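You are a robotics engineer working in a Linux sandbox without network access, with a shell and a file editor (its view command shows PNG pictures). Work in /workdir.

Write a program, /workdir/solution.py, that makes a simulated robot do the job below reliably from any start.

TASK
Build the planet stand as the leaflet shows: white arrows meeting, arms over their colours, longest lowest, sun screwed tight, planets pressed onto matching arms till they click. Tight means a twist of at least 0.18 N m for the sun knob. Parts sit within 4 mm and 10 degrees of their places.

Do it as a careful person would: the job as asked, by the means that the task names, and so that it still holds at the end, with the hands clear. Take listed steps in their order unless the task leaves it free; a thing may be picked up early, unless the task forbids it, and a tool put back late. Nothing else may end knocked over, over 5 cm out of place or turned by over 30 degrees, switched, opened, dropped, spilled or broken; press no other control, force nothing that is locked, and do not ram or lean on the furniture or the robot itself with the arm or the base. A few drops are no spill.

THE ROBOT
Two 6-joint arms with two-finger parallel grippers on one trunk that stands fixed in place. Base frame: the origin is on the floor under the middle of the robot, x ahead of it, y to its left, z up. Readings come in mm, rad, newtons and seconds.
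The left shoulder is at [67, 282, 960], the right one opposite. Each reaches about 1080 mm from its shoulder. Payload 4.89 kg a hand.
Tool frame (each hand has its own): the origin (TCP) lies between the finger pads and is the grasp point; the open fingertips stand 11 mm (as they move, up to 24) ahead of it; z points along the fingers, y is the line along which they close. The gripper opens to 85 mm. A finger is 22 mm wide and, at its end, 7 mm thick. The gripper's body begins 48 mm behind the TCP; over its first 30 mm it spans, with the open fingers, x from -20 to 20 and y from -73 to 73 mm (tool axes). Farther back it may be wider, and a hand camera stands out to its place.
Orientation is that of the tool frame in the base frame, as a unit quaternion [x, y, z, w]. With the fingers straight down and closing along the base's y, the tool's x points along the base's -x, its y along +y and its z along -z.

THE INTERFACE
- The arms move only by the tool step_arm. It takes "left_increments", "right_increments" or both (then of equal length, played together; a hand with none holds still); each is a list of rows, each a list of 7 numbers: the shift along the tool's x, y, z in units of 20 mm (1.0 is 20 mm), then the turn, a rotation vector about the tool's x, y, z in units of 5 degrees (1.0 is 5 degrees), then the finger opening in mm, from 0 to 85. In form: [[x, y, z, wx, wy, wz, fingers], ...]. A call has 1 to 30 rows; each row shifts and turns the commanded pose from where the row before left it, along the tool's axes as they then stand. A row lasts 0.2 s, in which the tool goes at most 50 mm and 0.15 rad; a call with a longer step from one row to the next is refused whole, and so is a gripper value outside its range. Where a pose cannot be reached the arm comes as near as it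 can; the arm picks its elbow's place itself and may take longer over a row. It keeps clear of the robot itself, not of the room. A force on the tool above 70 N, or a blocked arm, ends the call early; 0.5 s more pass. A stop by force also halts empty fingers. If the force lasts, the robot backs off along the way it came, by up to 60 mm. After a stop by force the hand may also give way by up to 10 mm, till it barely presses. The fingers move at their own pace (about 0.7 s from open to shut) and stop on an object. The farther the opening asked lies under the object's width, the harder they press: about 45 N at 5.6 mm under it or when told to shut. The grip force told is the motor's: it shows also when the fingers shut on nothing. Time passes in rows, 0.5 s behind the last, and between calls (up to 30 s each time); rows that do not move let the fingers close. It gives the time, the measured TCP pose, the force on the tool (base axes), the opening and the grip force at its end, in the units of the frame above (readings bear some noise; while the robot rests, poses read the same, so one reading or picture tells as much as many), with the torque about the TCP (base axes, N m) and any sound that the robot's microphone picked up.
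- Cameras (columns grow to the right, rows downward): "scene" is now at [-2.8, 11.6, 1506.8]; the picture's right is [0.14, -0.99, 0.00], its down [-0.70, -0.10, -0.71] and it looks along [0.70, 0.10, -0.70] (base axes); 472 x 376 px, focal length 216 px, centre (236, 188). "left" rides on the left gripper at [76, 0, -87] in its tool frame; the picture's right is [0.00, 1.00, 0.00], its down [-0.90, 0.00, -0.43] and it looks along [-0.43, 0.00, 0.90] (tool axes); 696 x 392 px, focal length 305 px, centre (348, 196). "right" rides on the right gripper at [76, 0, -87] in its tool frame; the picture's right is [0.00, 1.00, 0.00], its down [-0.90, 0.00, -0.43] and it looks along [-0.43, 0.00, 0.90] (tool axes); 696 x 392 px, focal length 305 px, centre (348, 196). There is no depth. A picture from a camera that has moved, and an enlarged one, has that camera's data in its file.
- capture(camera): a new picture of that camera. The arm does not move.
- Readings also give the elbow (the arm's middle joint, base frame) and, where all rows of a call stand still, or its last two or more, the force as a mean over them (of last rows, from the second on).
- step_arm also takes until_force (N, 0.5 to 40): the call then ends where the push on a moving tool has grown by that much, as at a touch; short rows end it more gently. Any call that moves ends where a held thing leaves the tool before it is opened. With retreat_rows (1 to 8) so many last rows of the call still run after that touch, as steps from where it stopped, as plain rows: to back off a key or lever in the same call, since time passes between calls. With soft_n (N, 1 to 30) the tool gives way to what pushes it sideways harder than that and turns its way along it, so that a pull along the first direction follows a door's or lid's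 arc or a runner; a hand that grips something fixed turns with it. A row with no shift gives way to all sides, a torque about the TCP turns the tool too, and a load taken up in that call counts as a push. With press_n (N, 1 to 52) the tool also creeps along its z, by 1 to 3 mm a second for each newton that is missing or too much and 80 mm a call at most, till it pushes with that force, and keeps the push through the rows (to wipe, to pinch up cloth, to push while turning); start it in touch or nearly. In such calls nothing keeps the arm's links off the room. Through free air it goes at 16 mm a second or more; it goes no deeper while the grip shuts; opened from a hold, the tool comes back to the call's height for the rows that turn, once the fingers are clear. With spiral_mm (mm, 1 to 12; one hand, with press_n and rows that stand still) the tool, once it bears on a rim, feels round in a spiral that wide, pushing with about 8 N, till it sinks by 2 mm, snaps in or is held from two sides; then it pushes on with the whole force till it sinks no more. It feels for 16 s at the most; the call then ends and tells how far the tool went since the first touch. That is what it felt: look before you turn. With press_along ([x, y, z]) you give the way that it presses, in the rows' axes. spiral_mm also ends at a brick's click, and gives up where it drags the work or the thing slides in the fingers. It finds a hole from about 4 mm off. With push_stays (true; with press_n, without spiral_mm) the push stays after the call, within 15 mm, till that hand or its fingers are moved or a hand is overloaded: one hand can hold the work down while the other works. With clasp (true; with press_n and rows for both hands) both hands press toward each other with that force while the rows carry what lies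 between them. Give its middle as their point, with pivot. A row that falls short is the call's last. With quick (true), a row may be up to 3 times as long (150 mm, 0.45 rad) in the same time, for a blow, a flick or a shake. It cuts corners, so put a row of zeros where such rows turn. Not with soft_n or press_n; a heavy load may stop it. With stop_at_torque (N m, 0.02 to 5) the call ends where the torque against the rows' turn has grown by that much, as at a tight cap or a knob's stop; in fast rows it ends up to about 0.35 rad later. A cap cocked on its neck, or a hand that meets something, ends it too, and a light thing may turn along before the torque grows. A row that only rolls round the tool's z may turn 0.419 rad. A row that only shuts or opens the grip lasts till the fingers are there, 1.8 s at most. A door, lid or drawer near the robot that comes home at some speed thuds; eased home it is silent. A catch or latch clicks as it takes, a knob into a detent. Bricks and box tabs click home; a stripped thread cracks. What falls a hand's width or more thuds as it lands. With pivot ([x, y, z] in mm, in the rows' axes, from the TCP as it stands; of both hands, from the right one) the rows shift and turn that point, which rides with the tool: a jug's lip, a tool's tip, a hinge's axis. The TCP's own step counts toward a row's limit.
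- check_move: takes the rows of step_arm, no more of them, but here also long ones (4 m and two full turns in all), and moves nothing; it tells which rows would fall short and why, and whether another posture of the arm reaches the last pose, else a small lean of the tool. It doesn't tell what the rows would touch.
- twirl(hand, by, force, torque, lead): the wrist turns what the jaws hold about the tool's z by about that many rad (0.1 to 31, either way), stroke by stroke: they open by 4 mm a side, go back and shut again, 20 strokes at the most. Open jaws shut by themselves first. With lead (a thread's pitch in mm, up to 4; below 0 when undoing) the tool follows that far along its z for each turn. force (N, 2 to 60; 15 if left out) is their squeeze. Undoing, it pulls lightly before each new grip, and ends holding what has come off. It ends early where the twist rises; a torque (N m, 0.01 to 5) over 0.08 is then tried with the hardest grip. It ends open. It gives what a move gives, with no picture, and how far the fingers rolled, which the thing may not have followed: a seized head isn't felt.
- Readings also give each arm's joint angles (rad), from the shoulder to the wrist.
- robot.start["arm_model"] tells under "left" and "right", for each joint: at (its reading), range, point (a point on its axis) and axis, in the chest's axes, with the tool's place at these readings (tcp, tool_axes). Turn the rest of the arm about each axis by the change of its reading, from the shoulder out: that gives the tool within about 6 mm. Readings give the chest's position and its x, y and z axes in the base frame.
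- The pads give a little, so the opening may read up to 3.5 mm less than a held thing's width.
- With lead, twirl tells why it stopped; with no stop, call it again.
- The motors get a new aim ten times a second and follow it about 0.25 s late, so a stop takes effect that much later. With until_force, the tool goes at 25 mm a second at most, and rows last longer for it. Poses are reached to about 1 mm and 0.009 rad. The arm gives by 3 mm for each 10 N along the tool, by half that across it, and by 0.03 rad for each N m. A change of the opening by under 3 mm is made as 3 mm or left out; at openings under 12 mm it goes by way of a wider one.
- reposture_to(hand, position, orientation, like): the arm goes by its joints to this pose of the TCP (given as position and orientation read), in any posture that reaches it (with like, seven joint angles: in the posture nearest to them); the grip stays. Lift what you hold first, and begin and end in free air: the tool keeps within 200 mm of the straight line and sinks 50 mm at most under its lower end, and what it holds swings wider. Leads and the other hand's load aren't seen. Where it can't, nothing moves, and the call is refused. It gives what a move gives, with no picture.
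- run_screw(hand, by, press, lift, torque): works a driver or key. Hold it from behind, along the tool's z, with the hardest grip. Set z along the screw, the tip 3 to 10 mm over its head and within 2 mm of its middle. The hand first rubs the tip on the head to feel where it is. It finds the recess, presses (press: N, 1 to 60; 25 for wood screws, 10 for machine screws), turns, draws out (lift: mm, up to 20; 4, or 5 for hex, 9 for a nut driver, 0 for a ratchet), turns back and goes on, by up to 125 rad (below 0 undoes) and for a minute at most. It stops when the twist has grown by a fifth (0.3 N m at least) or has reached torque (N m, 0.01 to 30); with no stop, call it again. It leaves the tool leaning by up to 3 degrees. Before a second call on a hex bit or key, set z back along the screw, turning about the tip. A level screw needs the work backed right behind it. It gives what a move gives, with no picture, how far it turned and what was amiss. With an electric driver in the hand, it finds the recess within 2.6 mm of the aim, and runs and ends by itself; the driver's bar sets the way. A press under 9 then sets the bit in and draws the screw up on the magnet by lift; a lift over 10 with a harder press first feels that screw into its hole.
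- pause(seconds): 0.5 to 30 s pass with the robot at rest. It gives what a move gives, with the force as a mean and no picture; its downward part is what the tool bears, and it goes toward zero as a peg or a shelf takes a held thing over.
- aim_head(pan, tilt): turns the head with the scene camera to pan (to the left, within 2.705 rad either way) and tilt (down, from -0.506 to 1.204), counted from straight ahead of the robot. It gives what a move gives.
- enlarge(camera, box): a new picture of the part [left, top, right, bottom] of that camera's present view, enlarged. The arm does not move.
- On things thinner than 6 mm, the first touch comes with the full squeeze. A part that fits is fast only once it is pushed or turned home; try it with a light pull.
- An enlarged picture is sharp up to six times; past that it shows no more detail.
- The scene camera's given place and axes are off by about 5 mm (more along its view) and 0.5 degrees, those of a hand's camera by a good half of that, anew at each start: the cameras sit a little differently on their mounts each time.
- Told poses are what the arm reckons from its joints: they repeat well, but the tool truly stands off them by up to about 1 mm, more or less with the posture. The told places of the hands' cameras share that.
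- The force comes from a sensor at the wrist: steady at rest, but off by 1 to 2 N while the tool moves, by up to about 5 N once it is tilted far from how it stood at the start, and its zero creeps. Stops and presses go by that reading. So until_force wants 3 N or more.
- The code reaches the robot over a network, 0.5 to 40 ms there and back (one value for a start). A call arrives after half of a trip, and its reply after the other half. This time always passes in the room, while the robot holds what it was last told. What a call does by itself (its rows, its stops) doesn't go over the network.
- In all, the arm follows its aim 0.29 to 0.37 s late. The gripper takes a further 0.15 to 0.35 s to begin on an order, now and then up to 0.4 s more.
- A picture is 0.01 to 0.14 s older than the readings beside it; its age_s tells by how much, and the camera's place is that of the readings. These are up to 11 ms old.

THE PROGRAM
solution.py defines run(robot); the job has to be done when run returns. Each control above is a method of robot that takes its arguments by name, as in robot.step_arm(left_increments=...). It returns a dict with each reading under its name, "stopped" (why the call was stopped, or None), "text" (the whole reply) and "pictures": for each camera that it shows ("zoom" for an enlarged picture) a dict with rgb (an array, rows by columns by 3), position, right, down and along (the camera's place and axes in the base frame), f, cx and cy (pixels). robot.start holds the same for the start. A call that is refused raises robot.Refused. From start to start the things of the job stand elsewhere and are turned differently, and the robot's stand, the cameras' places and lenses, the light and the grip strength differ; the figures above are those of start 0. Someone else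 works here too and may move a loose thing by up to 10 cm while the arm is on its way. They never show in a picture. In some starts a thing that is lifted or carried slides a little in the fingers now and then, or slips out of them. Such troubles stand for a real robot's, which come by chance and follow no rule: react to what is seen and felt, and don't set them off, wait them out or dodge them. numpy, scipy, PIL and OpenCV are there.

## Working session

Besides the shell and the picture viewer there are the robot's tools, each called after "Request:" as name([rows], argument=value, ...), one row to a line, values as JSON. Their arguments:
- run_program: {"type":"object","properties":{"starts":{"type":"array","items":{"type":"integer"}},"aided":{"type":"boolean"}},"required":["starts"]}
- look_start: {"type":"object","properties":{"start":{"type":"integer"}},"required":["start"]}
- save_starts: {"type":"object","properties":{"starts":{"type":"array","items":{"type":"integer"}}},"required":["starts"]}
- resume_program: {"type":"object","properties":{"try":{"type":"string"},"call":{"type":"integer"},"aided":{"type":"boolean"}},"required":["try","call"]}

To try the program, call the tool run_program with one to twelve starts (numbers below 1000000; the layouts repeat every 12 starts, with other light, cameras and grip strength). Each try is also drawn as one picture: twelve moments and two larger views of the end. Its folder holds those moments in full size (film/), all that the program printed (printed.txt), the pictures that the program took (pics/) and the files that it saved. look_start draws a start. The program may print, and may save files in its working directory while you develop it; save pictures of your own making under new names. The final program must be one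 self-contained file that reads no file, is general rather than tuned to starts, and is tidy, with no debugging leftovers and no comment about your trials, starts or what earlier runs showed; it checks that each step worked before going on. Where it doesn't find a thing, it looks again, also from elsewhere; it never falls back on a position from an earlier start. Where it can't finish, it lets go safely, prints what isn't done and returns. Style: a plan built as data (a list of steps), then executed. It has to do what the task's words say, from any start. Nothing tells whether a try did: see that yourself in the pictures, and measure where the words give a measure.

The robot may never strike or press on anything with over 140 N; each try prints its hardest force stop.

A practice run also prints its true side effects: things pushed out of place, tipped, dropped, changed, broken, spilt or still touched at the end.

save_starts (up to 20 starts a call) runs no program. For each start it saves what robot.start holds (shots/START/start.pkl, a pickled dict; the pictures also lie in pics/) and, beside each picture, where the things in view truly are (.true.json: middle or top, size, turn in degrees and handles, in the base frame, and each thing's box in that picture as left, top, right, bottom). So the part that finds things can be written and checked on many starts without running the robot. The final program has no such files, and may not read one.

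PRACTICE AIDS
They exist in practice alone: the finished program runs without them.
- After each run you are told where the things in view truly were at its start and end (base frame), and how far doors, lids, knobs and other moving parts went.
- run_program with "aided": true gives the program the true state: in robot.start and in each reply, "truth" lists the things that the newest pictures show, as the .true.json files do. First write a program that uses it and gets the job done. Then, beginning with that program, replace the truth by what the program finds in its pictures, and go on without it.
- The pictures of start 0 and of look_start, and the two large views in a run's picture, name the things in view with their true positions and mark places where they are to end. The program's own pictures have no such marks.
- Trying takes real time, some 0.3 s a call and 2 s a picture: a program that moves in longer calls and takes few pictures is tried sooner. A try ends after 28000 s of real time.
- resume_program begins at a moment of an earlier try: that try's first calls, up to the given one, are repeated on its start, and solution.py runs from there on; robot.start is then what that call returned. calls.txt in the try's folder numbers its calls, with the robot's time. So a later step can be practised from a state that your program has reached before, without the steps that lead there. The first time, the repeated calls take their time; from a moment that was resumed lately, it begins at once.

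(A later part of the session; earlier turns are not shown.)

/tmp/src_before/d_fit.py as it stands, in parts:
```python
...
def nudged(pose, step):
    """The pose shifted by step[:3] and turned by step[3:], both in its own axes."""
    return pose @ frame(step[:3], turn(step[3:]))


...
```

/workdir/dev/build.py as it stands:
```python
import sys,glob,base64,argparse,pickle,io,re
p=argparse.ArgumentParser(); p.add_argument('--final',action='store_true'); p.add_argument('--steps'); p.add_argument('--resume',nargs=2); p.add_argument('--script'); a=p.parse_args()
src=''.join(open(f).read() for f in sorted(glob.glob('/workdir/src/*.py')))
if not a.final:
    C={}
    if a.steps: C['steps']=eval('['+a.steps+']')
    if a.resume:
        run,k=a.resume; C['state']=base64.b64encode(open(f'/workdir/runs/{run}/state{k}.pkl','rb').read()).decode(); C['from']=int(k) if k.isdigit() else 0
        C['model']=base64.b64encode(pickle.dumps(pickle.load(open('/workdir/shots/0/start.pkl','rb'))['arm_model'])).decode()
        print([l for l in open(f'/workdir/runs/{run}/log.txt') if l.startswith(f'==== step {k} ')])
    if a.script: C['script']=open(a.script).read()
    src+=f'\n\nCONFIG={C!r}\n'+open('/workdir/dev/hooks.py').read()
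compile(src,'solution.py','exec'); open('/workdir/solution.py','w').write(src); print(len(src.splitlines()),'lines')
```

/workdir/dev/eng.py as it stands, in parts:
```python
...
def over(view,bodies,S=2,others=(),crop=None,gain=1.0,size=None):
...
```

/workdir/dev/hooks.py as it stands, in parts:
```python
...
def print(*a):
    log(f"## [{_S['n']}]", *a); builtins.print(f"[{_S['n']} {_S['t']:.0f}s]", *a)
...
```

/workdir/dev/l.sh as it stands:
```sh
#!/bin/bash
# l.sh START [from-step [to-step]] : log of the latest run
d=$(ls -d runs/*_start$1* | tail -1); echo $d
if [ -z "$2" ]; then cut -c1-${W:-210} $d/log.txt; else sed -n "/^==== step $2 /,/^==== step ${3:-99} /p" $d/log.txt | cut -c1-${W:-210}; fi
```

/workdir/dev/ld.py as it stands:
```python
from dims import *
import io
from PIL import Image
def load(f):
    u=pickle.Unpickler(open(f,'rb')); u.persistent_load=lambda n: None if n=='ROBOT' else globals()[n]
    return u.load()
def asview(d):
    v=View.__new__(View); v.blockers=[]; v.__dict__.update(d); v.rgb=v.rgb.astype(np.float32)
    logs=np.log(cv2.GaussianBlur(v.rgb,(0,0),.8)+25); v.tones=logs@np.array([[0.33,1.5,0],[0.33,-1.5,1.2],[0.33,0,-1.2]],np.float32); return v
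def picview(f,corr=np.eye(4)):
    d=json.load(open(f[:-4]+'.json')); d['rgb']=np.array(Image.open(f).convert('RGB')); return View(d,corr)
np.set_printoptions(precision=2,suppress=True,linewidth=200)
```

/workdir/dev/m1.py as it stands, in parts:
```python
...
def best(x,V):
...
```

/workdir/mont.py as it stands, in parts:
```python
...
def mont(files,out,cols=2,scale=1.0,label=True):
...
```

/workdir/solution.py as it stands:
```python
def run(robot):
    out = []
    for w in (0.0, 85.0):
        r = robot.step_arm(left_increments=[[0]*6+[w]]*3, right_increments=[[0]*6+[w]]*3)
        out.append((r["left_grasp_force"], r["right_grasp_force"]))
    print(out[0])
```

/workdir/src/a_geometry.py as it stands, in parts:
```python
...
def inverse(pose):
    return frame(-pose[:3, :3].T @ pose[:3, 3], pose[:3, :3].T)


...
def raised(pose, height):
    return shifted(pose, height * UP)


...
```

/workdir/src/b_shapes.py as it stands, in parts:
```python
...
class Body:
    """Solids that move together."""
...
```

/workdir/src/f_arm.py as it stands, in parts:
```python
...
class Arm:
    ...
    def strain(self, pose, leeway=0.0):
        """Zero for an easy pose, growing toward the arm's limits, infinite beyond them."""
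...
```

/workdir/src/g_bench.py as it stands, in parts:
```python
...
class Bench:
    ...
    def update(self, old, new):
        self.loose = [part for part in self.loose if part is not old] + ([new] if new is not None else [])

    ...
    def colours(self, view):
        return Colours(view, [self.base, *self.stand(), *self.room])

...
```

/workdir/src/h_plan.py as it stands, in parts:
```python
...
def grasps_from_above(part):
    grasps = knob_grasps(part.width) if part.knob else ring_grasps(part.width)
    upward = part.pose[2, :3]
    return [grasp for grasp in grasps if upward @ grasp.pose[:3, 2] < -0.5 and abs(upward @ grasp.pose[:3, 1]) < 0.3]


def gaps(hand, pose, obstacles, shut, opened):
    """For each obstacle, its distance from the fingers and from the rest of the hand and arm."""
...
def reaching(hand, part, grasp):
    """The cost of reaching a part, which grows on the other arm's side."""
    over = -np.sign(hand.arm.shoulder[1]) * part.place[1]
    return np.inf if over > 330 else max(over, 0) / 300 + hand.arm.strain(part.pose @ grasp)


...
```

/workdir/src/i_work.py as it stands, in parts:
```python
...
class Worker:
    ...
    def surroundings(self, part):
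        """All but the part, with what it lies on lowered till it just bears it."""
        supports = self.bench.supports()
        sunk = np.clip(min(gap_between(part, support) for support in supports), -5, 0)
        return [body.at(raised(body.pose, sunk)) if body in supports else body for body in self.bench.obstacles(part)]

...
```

View /tmp/m.png

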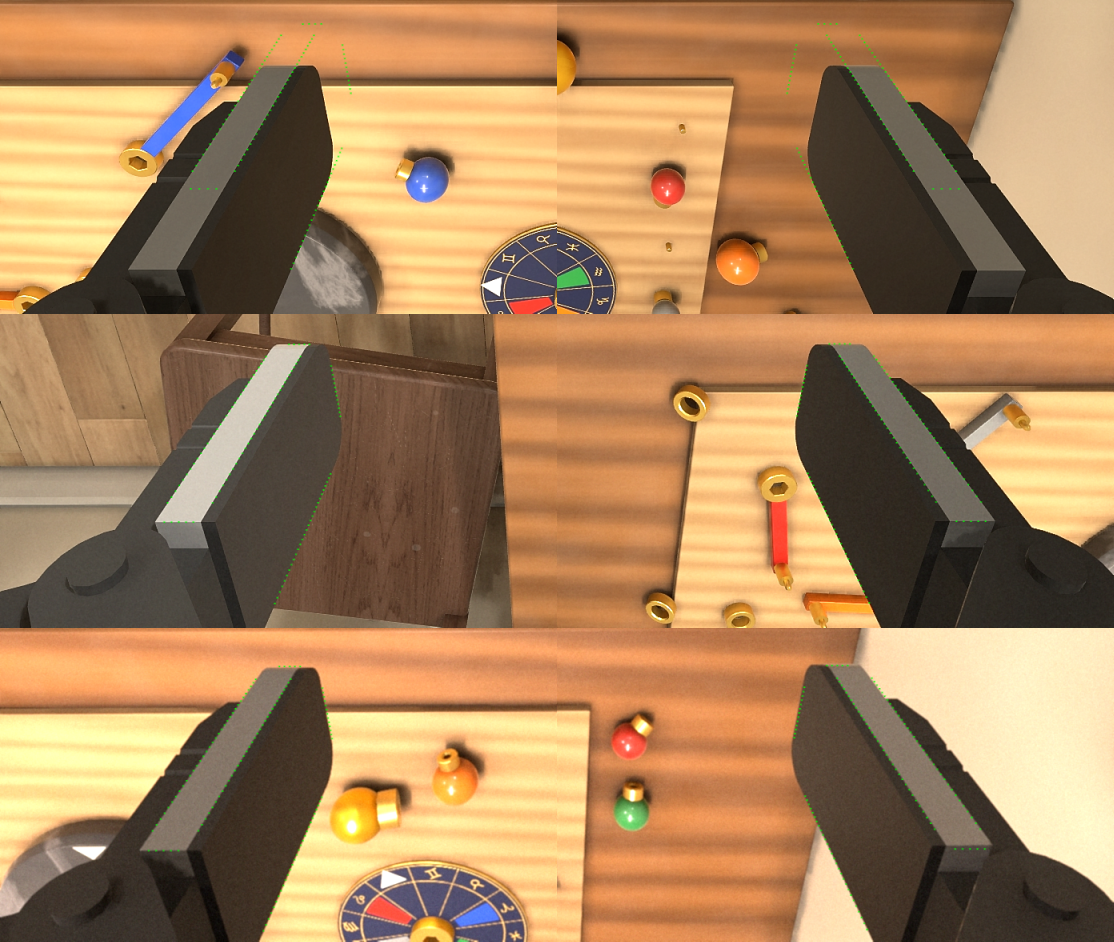

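```bash
cd /workdir; cat > /tmp/t2.py <<'E'
import sys; sys.path.insert(0,'/workdir/dev')
from ld import *
for s in (11,1,6,3,0):
  for k in (1,2):
    name,body,views,a,res=load(f'/workdir/runs/027_start{s}/fits/{k:03d}.pkl')
    views=[asview(v) for v in views]
    r=[fit(body.at(nudged(body.pose,np.array([0,0,dz,0,0,0.]))),views,a[0]) for dz in (0,-6,6)]
    print(s,k,[(round(q,2),(inverse(body.pose)@b.pose)[:3,3].round(1)) for b,q in r])
E
python3 /tmp/t2.py; W=190 dev/l.sh 4 1 | grep -v "fit.*tray" | head -50
```

```text
11 1 [(0.61, array([0. , 2.1, 1.7])), (1.0, array([ 0. ,  2.1, -9.1])), (0.43, array([0. , 2.1, 7.7]))]
11 2 [(1.0, array([ 2. ,  2. , -2.8])), (1.0, array([ 2. ,  2. , -2.8])), (0.72, array([2. , 2. , 5.8]))]
1 1 [(0.87, array([ 1.6,  1.1, -4.5])), (0.87, array([ 1.6,  1.1, -3.9])), (0.64, array([1.6, 1.1, 5.7]))]
1 2 [(1.0, array([1.5, 0. , 2.8])), (0.7, array([ 1.5,  0. , -4.9])), (1.0, array([1.5, 0. , 2.8]))]
6 1 [(1.0, array([-0.2, -0.4, -2.7])), (1.0, array([-0.2, -0.4, -2.7])), (0.67, array([-0.1, -0.5,  5.8]))]
6 2 [(0.88, array([ 1.7,  0.3, -1.7])), (0.88, array([ 1.7,  0.3, -3.1])), (0.74, array([1.7, 0.3, 5.1]))]
3 1 [(0.97, array([ 0.7, -0.4,  1. ])), (0.97, array([ 0.7, -0.4,  1. ])), (0.97, array([ 0.7, -0.4,  1. ]))]
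3 2 [(1.0, array([ 3.2, -3.5, -2.4])), (1.0, array([ 3.2, -3.5, -2.5])), (0.79, array([ 3.2, -3.5,  5.8]))]
0 1 [(1.0, array([-0.9, -0.3,  1.7])), (0.77, array([-0.9, -0.3, -5.9])), (1.0, array([-0.9, -0.3,  1.8]))]
0 2 [(0.9, array([ 0.8,  0.5, -4.3])), (0.91, array([ 0.8,  0.5, -5. ])), (0.65, array([0.7, 0.4, 6.7]))]
runs/027_start4
==== step 1 blue arm call 51 time 66.8
52 74s l travel<park<travel n=29  400.1 409.4 1088.3 F -0.3 0.2 0.1 T -0.01 -0.03 0.0 w 46.4 0.0  
53 78s r travel<go_and_look<locate n=16  689.2 -164.1 846.9 F -0.4 -0.6 -0.1 T 0.08 -0.06 -0.01 w 85.2 0.2  
   fit20 locate blue arm q=0.88 at [ 646.8  -196.05  749.97] d [-0.09 -0.35  5.99] rot [ 1.2  -0.85  0.47] tilt 1.5 yaw 45.5
   grasp blue arm 4.51 right (42, 180) 2.7s
56 83s r travel<close_in<take_hold n=7  637.0 -199.4 810.5 F 0.3 -0.8 0.6 T 0.1 0.13 0.03 w 37.6 0.1  
   fit21 close_in blue arm q=0.66 at [ 651.02 -195.33  750.21] d [4.23 0.71 0.24] rot [-0.05 -0.01  1.33] tilt 1.4 yaw 46.8
59 85s r settle<close_in n=2  640.6 -199.1 785.4 F 1.1 -0.5 0.6 T 0.07 0.19 0.03 w 37.6 0.0  
60 86s r close_in<take_hold n=4 {'until_force': 5} 640.2 -198.1 770.5 F 0.7 -0.4 0.4 T 0.07 0.13 0.01 w 37.6 0.0  
61 88s r rest<grip<take_hold<fetch n=1  640.1 -198.0 770.6 F 0.8 -0.3 0.7 T 0.03 0.2 0.01 w 27.6 35.0  
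62 90s r shift<fetch n=5  640.0 -198.2 810.3 F 0.3 -1.0 -1.3 T 0.11 0.05 0.03 w 27.6 35.2  
   fit22 check_hold blue arm q=0.60 at [ 651.65 -194.18  791.01] d [0.92 0.78 1.11] rot [-0.43  0.21 -1.45] tilt 0.9 yaw 45.4
   fit23 check_hold blue arm q=0.80 at [ 648.37 -195.03  791.81] d [-2.36 -0.07  1.91] rot [-0.68  0.98 -1.94] tilt 0.5 yaw 44.9
   fit24 check_hold blue arm q=0.80 at [ 648.26 -195.06  791.83] d [-2.47 -0.09  1.94] rot [-0.67  1.01 -1.95] tilt 0.5 yaw 44.8
65 95s r travel<line_up n=14  844.6 107.4 952.3 F -0.1 -0.1 -0.6 T -0.04 0.07 -0.08 w 27.6 35.2  
67 96s r travel<line_up n=2  855.7 76.9 934.8 F 0.4 0.7 -0.4 T -0.15 0.15 -0.06 w 27.6 35.1  
   fit25 line_up post q=0.78 at [858.32  85.76 771.67] d [-2.03  1.07 -0.31] rot [0. 0. 0.] tilt 0.0 yaw 90.0
   fit26 check_hold blue arm q=0.75 at [859.01  84.67 916.69] d [-0.96 -0.53 -0.93] rot [-0.06  0.18 -0.24] tilt 0.1 yaw 89.9
   fit27 check_hold blue arm q=0.75 at [859.17  85.04 916.59] d [-0.8  -0.17 -1.03] rot [-0.05  0.28 -0.2 ] tilt 0.2 yaw 90.0
   fit28 check_hold blue arm q=0.75 at [859.16  85.02 916.59] d [-0.81 -0.19 -1.03] rot [-0.05  0.29 -0.2 ] tilt 0.2 yaw 90.0
## [70] blue arm: the blue arm has slid in the fingers
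71 99s r rest<get_clear n=3  855.7 76.9 934.9 F 0.3 0.8 -0.4 T -0.15 0.13 -0.07 w 27.6 35.3  
72 102s r shift<get_clear n=3 {'until_force': 12} 855.9 77.0 978.5 F 0.1 0.1 -1.1 T -0.03 0.08 -0.06 w 27.6 35.2  
   fit29 check_hold blue arm q=0.72 at [859.17  85.12 960.48] d [-0.74  0.29 -0.94] rot [ 0.04  0.2  -0.11] tilt 0.1 yaw 89.9
   fit30 check_hold blue arm q=0.73 at [859.44  85.69 960.33] d [-0.47  0.87 -1.09] rot [ 0.07  0.28 -0.05] tilt 0.2 yaw 90.0
   fit31 check_hold blue arm q=0.74 at [859.47  85.75 960.31] d [-0.45  0.92 -1.1 ] rot [ 0.08  0.27 -0.04] tilt 0.2 yaw 90.0
75 115s r rest<get_clear n=3  855.9 77.0 978.3 F 0.1 0.2 -0.9 T -0.05 0.09 -0.08 w 27.6 35.1  
76 116s r shift<get_clear n=1 {'until_force': 12} 855.9 77.0 978.3 F 0.3 0.2 -1.0 T -0.05 0.1 -0.06 w 27.6 35.5  
   fit32 check_hold blue arm q=0.72 at [859.16  85.09 960.28] d [-0.69  0.32 -0.96] rot [-0.    0.22 -0.09] tilt 0.1 yaw 89.9
   fit33 check_hold blue arm q=0.72 at [859.44  85.71 960.11] d [-0.41  0.95 -1.13] rot [ 0.03  0.33 -0.02] tilt 0.2 yaw 90.0
   fit34 check_hold blue arm q=0.72 at [859.45  85.58 960.1 ] d [-0.4   0.82 -1.14] rot [-0.24  0.29 -2.05] tilt 0.3 yaw 87.9
79 129s r rest<get_clear n=3  855.9 77.0 978.3 F 0.4 0.2 -0.9 T -0.05 0.11 -0.05 w 27.6 35.7  
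80 130s r shift<get_clear n=1 {'until_force': 12} 855.9 77.0 978.3 F 0.1 0.2 -0.9 T -0.05 0.08 -0.08 w 27.6 35.2  
   fit35 check_hold blue arm q=0.71 at [859.16  85.09 960.27] d [-0.68  0.36 -0.97] rot [ 0.02  0.21 -0.09] tilt 0.2 yaw 89.9
   fit36 check_hold blue arm q=0.71 at [859.44  85.7  960.11] d [-0.4   0.96 -1.13] rot [ 0.05  0.31 -0.01] tilt 0.3 yaw 90.0
   fit37 check_hold blue arm q=0.71 at [859.47  85.77 960.1 ] d [-0.37  1.03 -1.14] rot [ 0.06  0.31 -0.01] tilt 0.3 yaw 90.0
83 147s r travel<park n=23  400.7 -409.7 1089.6 F 0.2 0.5 -1.1 T -0.09 0.06 -0.01 w 27.6 35.6  
## [83] Not done: blue arm, spacer, orange arm, spacer, red arm, spacer, green arm, spacer, grey arm, spacer, sun, grey planet, green planet, red planet, orange planet, blue planet
==== end 83 146.7
```

```bash
cd /workdir; for s in 0 7 8 10 2; do echo "== $s"; grep -B7 -A0 "slipped out" runs/027_start$s/log.txt | grep -v "^   fit.*tray" | cut -c1-200; done; grep -h "thud" runs/027_start*/log.txt | cut -c1-220
```

```text
== 0
   fit97 locate spacer q=0.88 at [ 699.67 -224.73  754.01] d [-0.07 -0.47 -0.05] rot [-0.01  0.    0.  ] tilt 0.0 yaw 0.0
   grasp spacer 3.17 right (31, 0) 0.4s
334 453s r travel<close_in<take_hold n=10  705.1 -224.3 817.1 F 1.1 -1.1 0.5 T 0.19 0.13 -0.13 w 35.2 0.1  
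   fit98 close_in spacer q=0.95 at [ 699.35 -224.68  753.94] d [-0.32  0.05 -0.07] rot [-0.    0.01 -0.  ] tilt 0.0 yaw -0.0
336 455s r settle<close_in n=2  705.3 -224.8 789.4 F 1.2 -1.1 1.5 T 0.19 0.06 -0.13 w 35.2 0.1  
337 456s r close_in<take_hold n=4 {'until_force': 5} 705.4 -225.2 775.7 F 0.5 -0.6 1.2 T 0.13 0.01 -0.08 w 35.2 0.0  
338 457s r rest<grip<take_hold<fetch n=1  705.4 -225.2 775.6 F 0.2 -1.2 1.2 T 0.2 -0.03 -0.13 w 17.2 0.0  
## [338] spacer: the spacer has slipped out of the fingers
== 7
277 419s r close_in<take_hold n=4 {'until_force': 5} 942.1 -65.5 775.4 F -1.5 -1.3 0.2 T 0.09 -0.21 -0.06 w 38.0 0.1  
278 421s r rest<grip<take_hold<fetch n=1  942.1 -65.4 775.8 F -1.6 -1.7 0.2 T 0.16 -0.22 -0.05 w 28.1 36.1  
279 423s r shift<fetch n=5  942.0 -65.5 815.2 F -1.5 -1.0 -1.0 T 0.11 -0.19 -0.09 w 28.1 36.0  
   fit89 check_hold grey arm q=0.50 at [945.62 -58.84 792.88] d [ 0.61 -0.85 -0.73] rot [-0.07 -0.26 -0.  ] tilt 0.4 yaw -92.0
   fit90 check_hold grey arm q=0.71 at [946.55 -55.94 791.66] d [ 1.55  2.05 -1.95] rot [-0.93 -0.55 -0.69] tilt 1.2 yaw -92.7
   fit91 check_hold grey arm q=0.71 at [946.59 -55.87 791.63] d [ 1.58  2.12 -1.99] rot [-0.93 -0.56 -0.68] tilt 1.2 yaw -92.7
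282 426s r travel<line_up n=12  930.7 -40.5 906.1 F -2.1 -1.7 -0.2 T 0.19 -0.27 -0.09 w 17.1 0.0 stopped in row 5 (right hand): the held thing left the tool 
## [282] grey arm: the grey arm has slipped out of the fingers
== 8
   fit40 close_in spacer q=0.89 at [ 801.5  -300.25  744.79] d [ 0.92 -0.22 -0.16] rot [-0.04 -0.    0.  ] tilt 0.0 yaw 0.0
116 173s r settle<close_in n=2  800.8 -310.8 779.8 F -0.8 0.2 -0.9 T 0.04 -0.07 -0.09 w 35.3 0.1  
117 174s r close_in<take_hold n=4 {'until_force': 5} 801.6 -311.0 765.7 F -0.6 0.6 -1.2 T 0.04 -0.06 -0.07 w 35.3 0.1  
118 176s r rest<grip<take_hold<fetch n=1  801.6 -311.0 765.7 F -0.5 0.3 -1.2 T 0.07 -0.05 -0.07 w 24.7 34.9  
119 177s r shift<fetch n=5  801.4 -310.9 805.3 F -0.5 0.4 -2.0 T 0.1 -0.03 -0.09 w 24.7 34.6  
   fit41 check_hold spacer q=0.88 at [ 802.02 -298.56  783.95] d [ 0.45  1.59 -0.45] rot [-0.02 -0.04  0.  ] tilt 0.1 yaw 0.0
121 180s r travel<line_up n=19  827.0 -138.9 862.7 F -0.4 0.4 -1.2 T 0.0 -0.09 -0.05 w 16.0 0.1 stopped in row 8 (right hand): the held thing left the tool 
## [121] spacer: the spacer has slipped out of the fingers
== 10
65 88s r settle<close_in n=2  815.5 -204.4 788.0 F 0.4 -0.5 2.2 T 0.25 -0.01 -0.03 w 38.4 0.0  
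66 88s r settle<close_in n=1  816.9 -205.5 789.1 F 0.5 -0.7 2.1 T 0.25 0.0 -0.03 w 38.4 0.1  
67 90s r close_in<take_hold n=4 {'until_force': 5} 816.0 -205.5 774.5 F 0.3 -0.5 2.2 T 0.24 -0.02 -0.01 w 38.4 0.2  
68 91s r rest<grip<take_hold<fetch n=1  816.0 -205.3 774.7 F 0.2 -0.2 2.1 T 0.2 -0.03 0.02 w 28.0 26.1  
69 93s r shift<fetch n=5  816.0 -205.5 813.8 F 0.1 -0.2 1.0 T 0.2 -0.03 -0.05 w 28.0 26.0  
   fit25 check_hold blue arm q=0.84 at [ 815.36 -213.83  792.17] d [ 0.28 -0.68  0.13] rot [ 0.04 -0.01 -0.06] tilt 0.2 yaw -87.1
72 95s r travel<line_up n=28  826.5 -185.5 831.9 F 0.6 -0.5 1.2 T 0.13 0.05 -0.08 w 19.9 0.0 stopped in row 4 (right hand): the held thing left the tool 
## [72] blue arm: the blue arm has slipped out of the fingers
== 2
==== step 14 red planet call 930 time 1495.6
931 1514s l travel<go_and_look<locate n=15  715.7 322.8 853.0 F 0.5 0.0 -0.1 T 0.03 0.05 0.0 w 27.3 17.4  
932 1516s l rest<grip<go_and_look<locate n=1  715.7 322.9 853.0 F 0.6 0.0 0.3 T 0.02 0.07 -0.01 w 85.3 0.0  
   fit159 locate red planet q=0.89 at [728.03 320.97 759.62] d [ 0.76  0.41 -1.26] rot [ 29.05 -66.16  -6.49] tilt 72.2 yaw -39.6
   grasp red planet 1.49 left (70, 180) 2.8s
935 1526s l travel<close_in<take_hold n=26  727.8 321.2 816.9 F -0.5 0.2 0.3 T -0.04 -0.08 -0.01 w 35.6 0.0  
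## [935] red planet: the green planet has slipped out of the fingers
```

```bash
cd /workdir; for s in 5 6 9 7; do echo "== $s"; grep -B4 -A0 -E "cannot be grasped|met something" runs/027_start$s/log.txt | grep -E "locate|grasp |##|close_in" | cut -c1-200 | head -12; done
```

```text
== 5
   fit73 locate spacer q=0.72 at [ 988.47 -339.42  745.54] d [-1.3   0.37  1.48] rot [ 2.07 40.04  4.96] tilt 40.1 yaw 6.9
   grasp spacer inf None None 0.0s
   grasp spacer inf None None 0.0s
## [225] spacer: the spacer cannot be grasped where it lies
   fit77 locate spacer q=0.91 at [ 984.05 -339.53  751.06] d [-1.92 -2.61  7.  ] rot [-1.66 40.3  -4.7 ] tilt 40.3 yaw -6.4
   grasp spacer inf None None 0.0s
   grasp spacer inf None None 0.0s
## [238] spacer: the spacer cannot be grasped where it lies
   fit81 locate spacer q=0.91 at [ 983.86 -339.55  750.9 ] d [-2.69 -2.52  6.85] rot [-1.6 40.3 -4.5] tilt 40.3 yaw -6.1
   grasp spacer inf None None 0.0s
   grasp spacer inf None None 0.0s
## [250] spacer: the spacer cannot be grasped where it lies
== 6
   fit136 locate green planet q=0.89 at [793.66 522.79 751.82] d [ 0.26  0.36 -2.27] rot [-10.1   74.55   8.3 ] tilt 75.2 yaw 1.6
   grasp green planet inf None None 1.6s
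   grasp green planet inf None None 0.6s
## [662] green planet: the green planet cannot be grasped where it lies
   fit140 locate green planet q=0.79 at [793.63 522.56 752.46] d [-0.03 -0.23 -1.64] rot [-9.91 75.69  8.12] tilt 76.3 yaw 1.1
   grasp green planet inf None None 2.3s
   grasp green planet inf None None 0.7s
## [671] green planet: the green planet cannot be grasped where it lies
   fit144 locate green planet q=0.79 at [793.67 522.57 752.63] d [ 0.04  0.01 -1.47] rot [-9.98 75.66  8.17] tilt 76.2 yaw 1.2
   grasp green planet inf None None 1.4s
   grasp green planet inf None None 0.7s
## [681] green planet: the green planet cannot be grasped where it lies
== 9
   fit132 locate green planet q=0.92 at [998.56 391.3  751.49] d [-1.44  0.4  -0.87] rot [63.09 41.48  3.47] tilt 75.5 yaw 26.7
   grasp green planet inf None None 0.4s
   grasp green planet inf None None 0.3s
## [585] green planet: the green planet cannot be grasped where it lies
   fit136 locate green planet q=0.87 at [998.58 391.26 751.57] d [ 0.02 -0.04 -0.78] rot [62.9  40.95  3.21] tilt 75.0 yaw 26.1
   grasp green planet inf None None 0.4s
   grasp green planet inf None None 0.4s
## [597] green planet: the green planet cannot be grasped where it lies
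   fit140 locate green planet q=0.89 at [998.85 391.55 751.65] d [-0.98  0.29 -0.7 ] rot [63.11 41.44  3.51] tilt 75.5 yaw 26.7
   grasp green planet inf None None 0.3s
   grasp green planet inf None None 0.3s
## [610] green planet: the green planet cannot be grasped where it lies
== 7
530 879s l travel<close_in<take_hold n=5  868.4 535.9 813.9 F 1.0 0.1 0.6 T 0.0 0.16 0.04 w 33.6 0.1  
   fit129 close_in grey planet q=0.80 at [868.79 538.99 758.3 ] d [-0.86  1.27  1.2 ] rot [ 0.26 -0.32 -0.57] tilt 78.4 yaw -27.6
532 880s l settle<close_in n=2  867.2 537.0 789.1 F 1.0 0.1 0.8 T -0.01 0.13 0.03 w 33.6 0.0  
533 882s l close_in<take_hold n=4 {'until_force': 5} 867.4 536.9 779.2 F 0.4 0.1 1.6 T -0.02 0.1 0.01 w 33.6 0.0 stopped in row 4 (left hand): FORCE 
## [533] grey planet: the fingers met something at the grey planet
545 904s l travel<close_in<take_hold n=15  869.0 537.7 818.3 F 0.5 0.5 1.0 T -0.04 0.08 0.0 w 34.5 0.1  
   fit134 close_in grey planet q=0.56 at [869.09 539.62 759.6 ] d [-0.13 -0.46 -1.87] rot [0.79 0.08 1.25] tilt 67.6 yaw -8.2
547 905s l settle<close_in n=2  869.1 537.8 790.9 F 0.7 0.2 0.8 T -0.04 0.1 0.02 w 34.5 0.1  
548 906s l close_in<take_hold n=4 {'until_force': 5} 868.7 537.2 780.0 F 1.0 0.3 1.9 T -0.03 0.13 0.02 w 34.5 0.2 stopped in row 4 (left hand): FORCE 
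## [548] grey planet: the fingers met something at the grey planet
   fit156 locate red planet q=0.93 at [644.23 292.17 751.97] d [ 0.92 -0.03 -1.46] rot [-72.8    3.76  -3.23] tilt 72.9 yaw -4.5
   grasp red planet inf None None 3.0s
```

```bash
cd /workdir; cat > /tmp/t3.py <<'E'
import sys,glob; sys.path.insert(0,'/workdir/dev')
from ld import *
run=sys.argv[1]
fs=[glob.glob(f'/workdir/runs/{run}_start{a.split(":")[0]}/fits/{int(a.split(":")[1]):03d}_*.jpg')[0] for a in sys.argv[2:]]
mont(fs,'/tmp/m.png',3 if len(fs)>4 else 2,0.62 if len(fs)>4 else 0.8)
E
cp /tmp/t3.py dev/show.py; python3 dev/show.py 027 5:73 5:77 6:136 9:132 7:128 7:129 7:134 7:156 4:20
```

```text
(no output)
```

View /tmp/m.png

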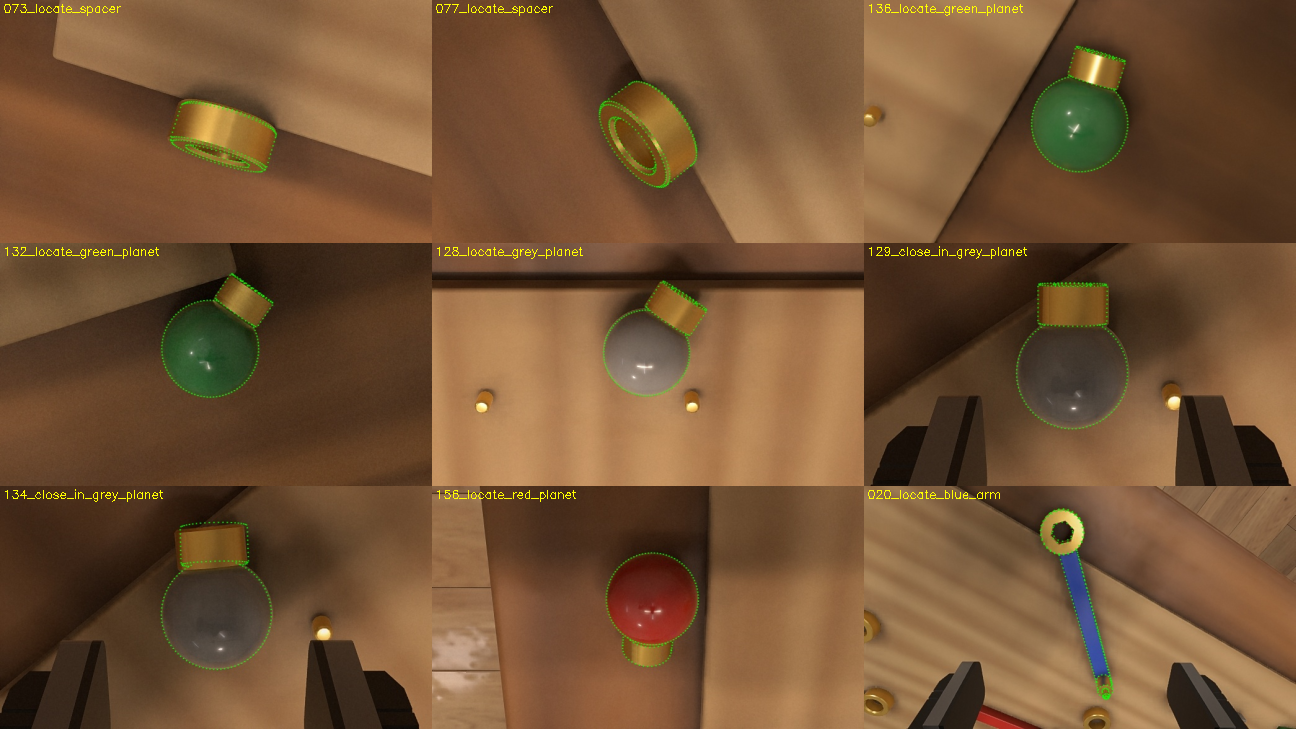

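```bash
cd /workdir; W=170 dev/l.sh 8 10 | grep -E "locate|spotted|##|close_in|grasp|inspect spacer q=0.[6-9]" | grep -v travel | head -24; W=170 dev/l.sh 10 3 7 | grep -E "fit.*locate|spotted|##|====|fit.*close_in|grasp" | head -50; W=170 dev/l.sh 10 16 | grep -E "fit|##" | grep -v tray| head -14
```

```text
   spotted 6 of 7 missing ['spacer']
   spotted 6 of 7 missing ['spacer']
   spotted 0 of 1 missing ['spacer']
   spotted 1 of 1 missing []
374 575s r rest<grip<go_and_look<locate n=1  838.9 -222.6 847.5 F -0.7 1.0 -0.3 T -0.14 -0.12 0.0 w 85.1 0.0  
   fit136 locate spacer q=0.41 at [ 843.74 -203.64  756.6 ] d [-0.85 -1.34  2.59] rot [-46.83  -0.73  -0.04] tilt 46.8 yaw 0.2
   fit138 locate spacer q=0.48 at [ 842.43 -203.14  756.83] d [ 0.34 -0.84  2.81] rot [-29.    18.25   4.17] tilt 34.3 yaw -0.6
   grasp spacer 2.48 right (42, 180) 0.3s
   fit139 close_in spacer q=0.16 at [ 842.15 -203.72  757.27] d [-0.28 -0.58  0.44] rot [ 0. -0. -0.] tilt 34.2 yaw -0.6
## [381] spacer: the spacer has moved
393 608s r rest<grip<go_and_look<locate n=1  834.2 -208.1 849.9 F -0.3 0.4 -0.6 T -0.06 -0.04 -0.01 w 84.7 0.0  
   fit143 locate spacer q=0.32 at [ 843.67 -204.03  756.46] d [-0.42  0.78  2.45] rot [-54.1    0.32  -1.55] tilt 54.1 yaw -1.5
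   fit145 locate spacer q=0.41 at [ 842.64 -203.36  756.67] d [ 0.21 -0.23  2.65] rot [-35.24  17.42   4.24] tilt 39.3 yaw -1.3
   spotted 6 of 7 missing ['spacer']
   spotted 6 of 7 missing ['spacer']
   spotted 0 of 1 missing ['spacer']
   spotted 1 of 1 missing []
   spotted 0 of 1 missing ['spacer']
   spotted 0 of 1 missing ['spacer']
   spotted 0 of 1 missing ['spacer']
   spotted 0 of 1 missing ['spacer']
## [433] spacer: the spacer is not to be found
   spotted 6 of 7 missing ['spacer']
   spotted 6 of 7 missing ['spacer']sed: can't read runs/028_start10/log.txt: No such file or directory
sed: can't read runs/028_start10/log.txt: No such file or directory
```

```bash
cd /workdir; cat > dev/l.sh <<'E'
#!/bin/bash
# l.sh START [from-step [to-step]] : log of the latest run that has one
f=$(ls runs/*_start$1/log.txt | tail -1); echo $f
if [ -z "$2" ]; then cut -c1-${W:-210} $f; else sed -n "/^==== step $2 /,/^==== step ${3:-99} /p" $f | cut -c1-${W:-210}; fi
E
W=170 dev/l.sh 10 3 7 | grep -E "^   fit[0-9]* (locate|close_in)|spotted|##|====|grasp" | head -40; W=170 dev/l.sh 10 16 | grep -E "fit|##" | grep -v tray| head -12; ls runs/027_start10/survey*jpg;  ls runs/027_start8/survey*jpg | head -5
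```

```text
==== step 3 orange arm call 138 time 193.9
   spotted 14 of 14 missing []
   spotted 13 of 14 missing ['orange arm']
   spotted 0 of 1 missing ['orange arm']
   spotted 0 of 1 missing ['orange arm']
   spotted 0 of 1 missing ['orange arm']
   spotted 0 of 1 missing ['orange arm']
   spotted 0 of 1 missing ['orange arm']
   spotted 0 of 1 missing ['orange arm']
## [179] orange arm: the orange arm is not to be found
   spotted 14 of 14 missing []
   fit88 locate orange arm q=0.91 at [ 935.85 -213.71  752.84] d [-2.03 -0.38 -0.01] rot [ 0.   -0.    2.01] tilt 0.0 yaw -94.0
   grasp orange arm 6.27 right (36, 0) 0.7s
   fit89 close_in orange arm q=0.91 at [ 935.23 -213.73  753.02] d [-0.63 -0.01  0.19] rot [-0.03  0.01  0.11] tilt 0.0 yaw -93.9
==== step 4 spacer call 224 time 332.3
   fit95 locate spacer q=0.97 at [ 997.42 -416.55  752.85] d [-0.79 -0.64  0.  ] rot [ 0.  0. -0.] tilt 0.0 yaw -0.0
   grasp spacer 4.11 right (31, 0) 0.6s
   fit96 close_in spacer q=0.97 at [ 997.6  -416.56  752.91] d [ 0.18 -0.01  0.06] rot [ 0.  0. -0.] tilt 0.0 yaw -0.0
==== step 5 red arm call 252 time 370.1
   spotted 11 of 12 missing ['red arm']
   spotted 11 of 12 missing ['red arm']
   spotted 0 of 1 missing ['red arm']
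   spotted 0 of 1 missing ['red arm']
   spotted 0 of 1 missing ['red arm']
   spotted 0 of 1 missing ['red arm']
   spotted 0 of 1 missing ['red arm']
   spotted 0 of 1 missing ['red arm']
## [285] red arm: the red arm is not to be found
   spotted 12 of 12 missing []
   fit121 locate red arm q=0.93 at [ 852.37 -400.34  752.83] d [-1.74  0.55 -0.01] rot [-0.    0.    3.19] tilt 0.0 yaw -128.8
   grasp red arm 4.22 right (31, 180) 0.5s
   fit122 close_in red arm q=0.81 at [ 852.81 -400.54  752.82] d [ 0.45 -0.2  -0.01] rot [ 0.02 -0.01 -0.29] tilt 0.0 yaw -129.1
==== step 6 spacer call 332 time 486.1
   fit130 locate spacer q=0.88 at [ 934.42 -375.45  752.88] d [0.31 0.02 0.04] rot [-0.   -0.01  0.  ] tilt 0.0 yaw 0.0
   grasp spacer 3.94 right (31, 0) 0.3s
   fit131 close_in spacer q=0.01 at [ 934.25 -374.71  752.88] d [-0.17  0.74  0.  ] rot [-0. -0. -0.] tilt 0.0 yaw -0.0
## [338] spacer: the spacer has moved
   fit135 locate spacer q=0.95 at [ 914.61 -428.1   752.86] d [-0.44  0.35  0.01] rot [ 0. -0.  0.] tilt 0.0 yaw 0.0
   grasp spacer 3.99 right (31, 0) 0.2s
   fit136 close_in spacer q=0.97 at [ 914.55 -428.41  752.93] d [-0.05 -0.31  0.07] rot [0.   0.01 0.  ] tilt 0.0 yaw 0.0
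   fit234 locate blue planet q=0.89 at [964.13 424.54 755.63] d [-2.05 -0.35  0.79] rot [-74.21  54.41  -8.9 ] tilt 91.9 yaw -43.1
   fit235 close_in blue planet q=0.86 at [964.4  424.61 755.58] d [ 0.27  0.07 -0.05] rot [ 1.33 -1.17  0.8 ] tilt 90.1 yaw -41.3
   fit236 check_hold blue planet q=0.12 at [963.15 424.53 794.76] d [-1.13  0.1   0.08] rot [ 0.03 -0.02 -0.13] tilt 90.1 yaw -41.4
   fit237 check_hold blue planet q=0.13 at [961.76 424.68 795.74] d [-2.52  0.25  1.07] rot [-1.75  1.48  0.09] tilt 92.4 yaw -42.5
   fit238 check_hold blue planet q=0.11 at [965.67 423.26 797.7 ] d [ 1.39 -1.17  3.02] rot [-1.36  1.44 -0.04] tilt 92.1 yaw -42.5
## [1128] blue planet: the blue planet is not properly in the hand
   fit239 spot_base marble q=0.77 at [910.64 -15.52 770.32] d [ 2.19 -9.72 -1.53] rot [-0.  0. -0.] tilt 0.0 yaw -0.0
   fit240 measure_base base q=0.78 at [910.45 -15.69 770.71] d [-0.2  -0.18  0.39] rot [-0.   -0.    0.67] tilt 0.0 yaw 89.7
   fit241 inspect blue planet q=0.21 at [909.54 106.66 826.22] d [-1.61  0.35 -2.83] rot [ 0.19  1.41 -0.  ] tilt 1.4 yaw 89.7
   fit242 inspect blue planet q=0.12 at [910.94 106.   833.9 ] d [-0.21 -0.3  -0.14] rot [-0.72  0.07  0.  ] tilt 0.7 yaw 89.7
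   fit244 locate blue planet q=1.00 at [955.43 495.3  755.76] d [-0.24 -0.55  0.92] rot [66.3  -6.34 -5.61] tilt 66.6 yaw -7.7
   fit245 close_in blue planet q=0.97 at [955.47 495.4  756.21] d [0.04 0.1  0.45] rot [-0.57  0.21  0.29] tilt 66.0 yaw -7.4
runs/027_start10/survey1148.jpg
runs/027_start10/survey148.jpg
runs/027_start10/survey158.jpg
runs/027_start10/survey161.jpg
runs/027_start10/survey163.jpg
runs/027_start10/survey167.jpg
runs/027_start10/survey170.jpg
runs/027_start10/survey175.jpg
runs/027_start10/survey179.jpg
runs/027_start10/survey194.jpg
runs/027_start10/survey26.jpg
runs/027_start10/survey262.jpg
runs/027_start10/survey268.jpg
runs/027_start10/survey270.jpg
runs/027_start10/survey272.jpg
runs/027_start10/survey275.jpg
runs/027_start10/survey278.jpg
runs/027_start10/survey282.jpg
runs/027_start10/survey285.jpg
runs/027_start10/survey300.jpg
runs/027_start10/survey423.jpg
runs/027_start10/survey90.jpg
runs/027_start8/survey26.jpg
runs/027_start8/survey359.jpg
runs/027_start8/survey365.jpg
runs/027_start8/survey369.jpg
runs/027_start8/survey371.jpg
```

```bash
cd /workdir; ls runs/027_start10/round*; W=200 dev/l.sh 10 16 | sed -n 5,22p | grep -v "fit"; cat > /tmp/t4.py <<'E'
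import sys,glob; sys.path.insert(0,'/workdir/dev')
from ld import *
ims=[]
for f in sys.argv[1:]:
    b,v,p=load(f'/workdir/runs/{f}.pkl'); v=asview(v)
    c=b.colours(v); im=over(v,[p],S=1); m=np.zeros_like(im)
    col=p.name.split()[0]
    m[c.masks['brass']]=(0,255,255)
    if col in c.masks: m[c.masks[col]]=(0,0,255)
    ims+=[im,m]
mont(ims,'/tmp/m.png',2,0.9)
E
cp /tmp/t4.py dev/showround.py
```

```text
runs/027_start10/round1014.pkl
runs/027_start10/round1043.pkl
runs/027_start10/round1071.pkl
runs/027_start10/round1087.pkl
runs/027_start10/round1120.pkl
runs/027_start10/round1151.pkl
runs/027_start10/round118.pkl
runs/027_start10/round141.pkl
runs/027_start10/round151.pkl
runs/027_start10/round197.pkl
runs/027_start10/round227.pkl
runs/027_start10/round255.pkl
runs/027_start10/round28.pkl
runs/027_start10/round302.pkl
runs/027_start10/round335.pkl
runs/027_start10/round347.pkl
runs/027_start10/round371.pkl
runs/027_start10/round416.pkl
runs/027_start10/round426.pkl
runs/027_start10/round455.pkl
runs/027_start10/round482.pkl
runs/027_start10/round507.pkl
runs/027_start10/round60.pkl
runs/027_start10/round92.pkl
runs/027_start10/round968.pkl
runs/027_start10/round998.pkl
1119 1716s l travel<go_and_look<locate n=20  946.2 409.2 844.1 F -1.1 0.6 0.2 T -0.1 -0.13 -0.05 w 85.1 0.0  
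   grasp blue planet inf None None 0.7s
   grasp blue planet 4.42 left (100, 30) 0.7s
1122 1721s l travel<close_in<take_hold n=11  963.7 422.9 809.5 F -0.7 0.1 0.4 T -0.02 -0.08 0.0 w 42.3 0.1  
1124 1722s l settle<close_in n=2  962.9 423.3 784.2 F -0.6 0.0 1.1 T -0.01 -0.06 0.0 w 42.3 0.0  
1125 1724s l close_in<take_hold n=4 {'until_force': 5} 963.0 423.0 770.1 F -0.4 0.2 1.0 T -0.03 -0.02 -0.01 w 42.3 0.1  
1126 1725s l rest<grip<take_hold<fetch n=1  963.0 423.1 770.3 F -0.6 0.6 0.9 T -0.09 -0.04 -0.01 w 30.8 19.9  
1127 1727s l shift<fetch n=5  963.0 422.9 809.4 F -0.2 0.2 0.5 T -0.05 -0.02 -0.03 w 30.8 0.1  
## [1128] blue planet: the blue planet is not properly in the hand
1129 1728s l rest<get_clear n=3  962.9 422.9 809.3 F -0.4 0.4 0.4 T -0.07 -0.04 -0.04 w 23.5 0.1 stopped in row 1 (left hand): the held thing left the tool 
1130 1729s l rest<grip<get_clear n=1  962.9 422.9 809.3 F -0.6 0.1 0.4 T -0.03 -0.06 -0.03 w 42.3 0.1  
1131 1732s l shift<get_clear n=3 {'until_force': 12} 962.7 422.8 859.8 F -0.4 0.2 0.1 T -0.03 -0.01 -0.02 w 42.3 0.2  
```

```bash
cd /workdir; python3 dev/showround.py 027_start10/round141 027_start10/round255 027_start8/round375 2>&1 | tail -1; ls runs/027_start8/round3*
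```

```text
runs/027_start8/round304.pkl
runs/027_start8/round329.pkl
runs/027_start8/round375.pkl
runs/027_start8/round378.pkl
runs/027_start8/round394.pkl
runs/027_start8/round397.pkl
```

View /tmp/m.png

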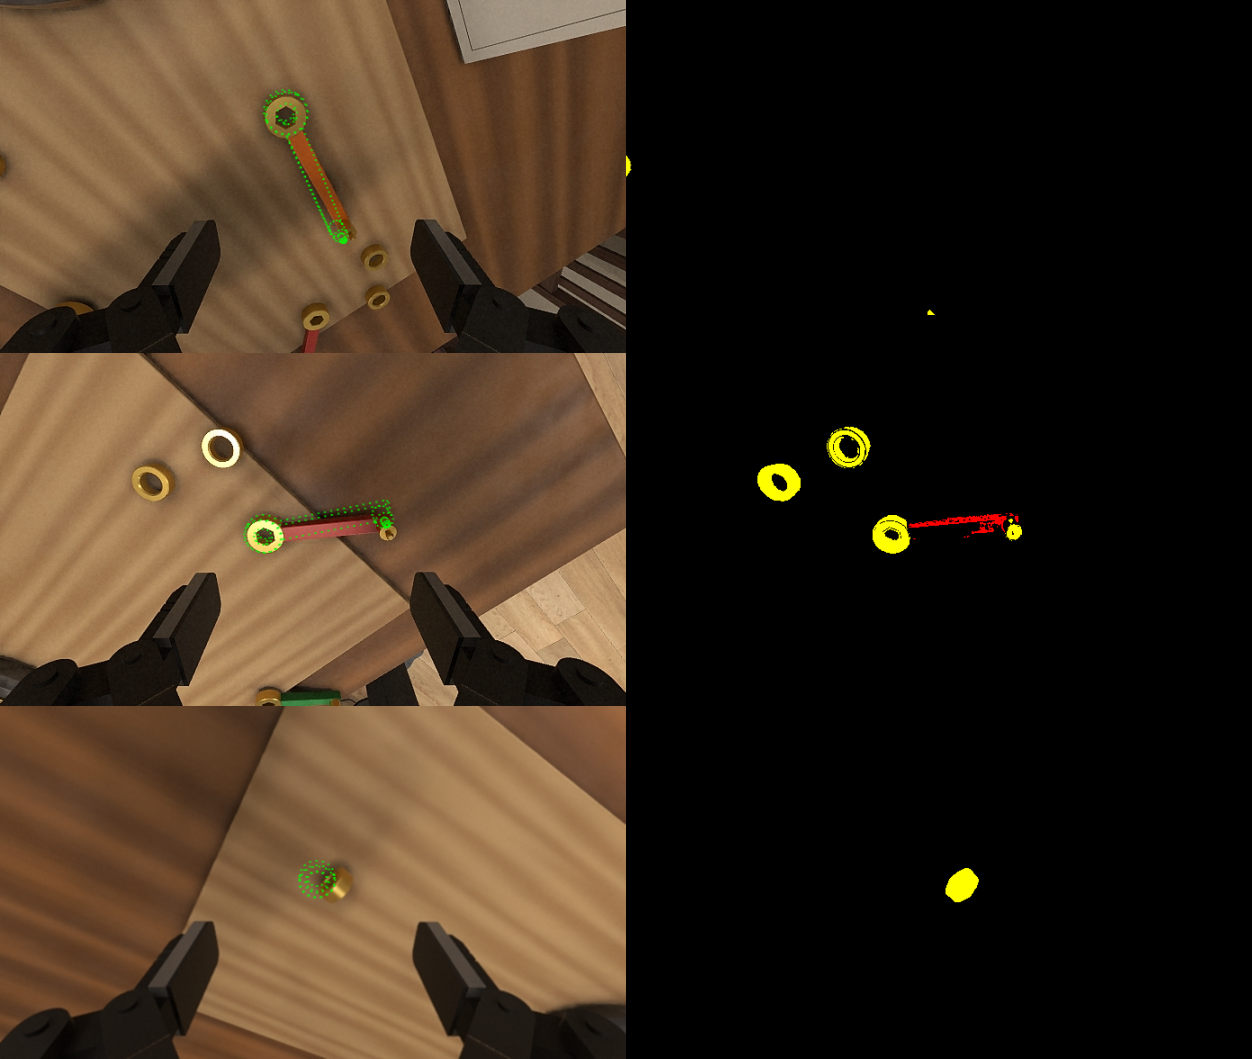

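```bash
cd /workdir; python3 dev/build.py --final >/dev/null; cat dev/eng.py | head; cat > /tmp/t5.py <<'E'
import sys,glob,collections; sys.path.insert(0,'/workdir/dev')
from ld import *
def case(s,k,fitn,run='027'):
    R=f'/workdir/runs/{run}_start{s}/'
    w,n,parts=load(R+f'state{k}.pkl'); res=load(R+f'fits/{fitn:03d}.pkl')[4][0]
    b=w.bench; old=min((p for p in b.loose if p.name==res.name),key=lambda p:np.linalg.norm(p.place-res.place)); b.update(old,res)
    return w,res,parts[k].at(b.base.pose@parts[k].pose)
if __name__=='__main__':
  for s,k,f in ((6,13,136),(9,13,132),(7,14,156),(5,6,77)):
    w,part,goal=case(s,k,f); obs=w.surroundings(part); print(s,part.name,part.place,'tray',w.bench.tray.place,[(b.name,b.place) for b in w.bench.room])
    c=collections.Counter(); best=[]
    for h in w.hands:
        for g in grasps_from_above(part):
            if reaching(h,part,g.pose)==np.inf: c['reach']+=1; continue
            pose=part.pose@g.pose
            if h.arm.strain(raised(pose,40))==np.inf: c['reach40']+=1; continue
            o=obs+([Body('rest',part.solids[1:],part.pose)] if part.solids[1:] else [])
            G=gaps(h,pose,o,part.width,part.width+PLAY)-[0,3]; i=np.unravel_index(G.argmin(),G.shape); c[o[i[0]].name,int(i[1])]+=1; best.append((round(G.min(),1),o[i[0]].name,int(i[1]),g.style))
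    print(c,sorted(best)[::-1][:4])
E
cp /tmp/t5.py dev/case.py; python3 dev/case.py
```

```text
import sys,glob,pickle,json,time
sys.path.insert(0,'/workdir'); sys.path.insert(0,'/workdir/dev')
for f in sorted(glob.glob('/workdir/src/*.py')):
    exec(compile(open(f).read(),f,'exec'))
from mont import mont
def pk(f): return pickle.load(open(f,'rb'))
def over(view,bodies,S=2,others=(),crop=None,gain=1.0,size=None):
    im=cv2.resize(cv2.convertScaleAbs(view.rgb[:,:,::-1],alpha=gain),None,fx=S,fy=S,interpolation=cv2.INTER_CUBIC)
    for b in bodies:
        P,uv,n=visible_edges(b,view,others)
6 green planet [793.66 522.79 751.82] tray [821.71  84.33 749.1 ] [('leaflet', array([865.39, 711.38, 740.1 ])), ('wall', array([0., 0., 0.]))]
Counter({'reach': 418, ('tray', 0): 116, ('wall', 1): 47, ('table', 0): 8, ('table', 1): 8, ('blue planet', 1): 2, ('tray', 1): 1}) [(np.float64(-1.6), 'tray', 0, (np.float64(90.0), 210)), (np.float64(-1.6), 'tray', 0, (np.float64(90.0), 30)), (np.float64(-1.8), 'tray', 0, (np.float64(80.0), 210)), (np.float64(-1.8), 'tray', 0, (np.float64(80.0), 30))]
9 green planet [998.56 391.3  751.49] tray [819.19 -14.62 747.35] [('leaflet', array([1025.17, -289.23,  738.35])), ('wall', array([0., 0., 0.]))]
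Counter({'reach': 500, ('wall', 1): 72, ('tray', 0): 14, 'reach40': 10, ('rest', 0): 4, ('table', 0): 4}) [(np.float64(-0.5), 'rest', 0, (np.float64(90.0), 210)), (np.float64(-0.5), 'rest', 0, (np.float64(90.0), 30)), (np.float64(-0.7), 'rest', 0, (np.float64(80.0), 210)), (np.float64(-0.7), 'rest', 0, (np.float64(80.0), 30))]
7 red planet [644.23 292.17 751.97] tray [819.22 132.84 749.43] [('leaflet', array([930.51, 757.83, 740.43])), ('wall', array([0., 0., 0.]))]
Counter({('tray', 0): 269, 'reach': 163, ('table', 0): 75, ('table', 1): 34, ('blue planet', 1): 29, ('tray', 1): 14, ('rest', 0): 14, 'reach40': 6, ('orange planet', 1): 4}) [(np.float64(-0.1), 'table', 0, (np.float64(70.0), 165)), (np.float64(-0.1), 'table', 0, (np.float64(70.0), 165)), (np.float64(-0.1), 'table', 0, (np.float64(70.0), -15)), (np.float64(-0.1), 'table', 0, (np.float64(70.0), -15))]
5 spacer [ 984.05 -339.53  751.06] tray [819.37  35.26 748.06] [('wall', array([0., 0., 0.]))]
Counter({'reach': 232}) []
```

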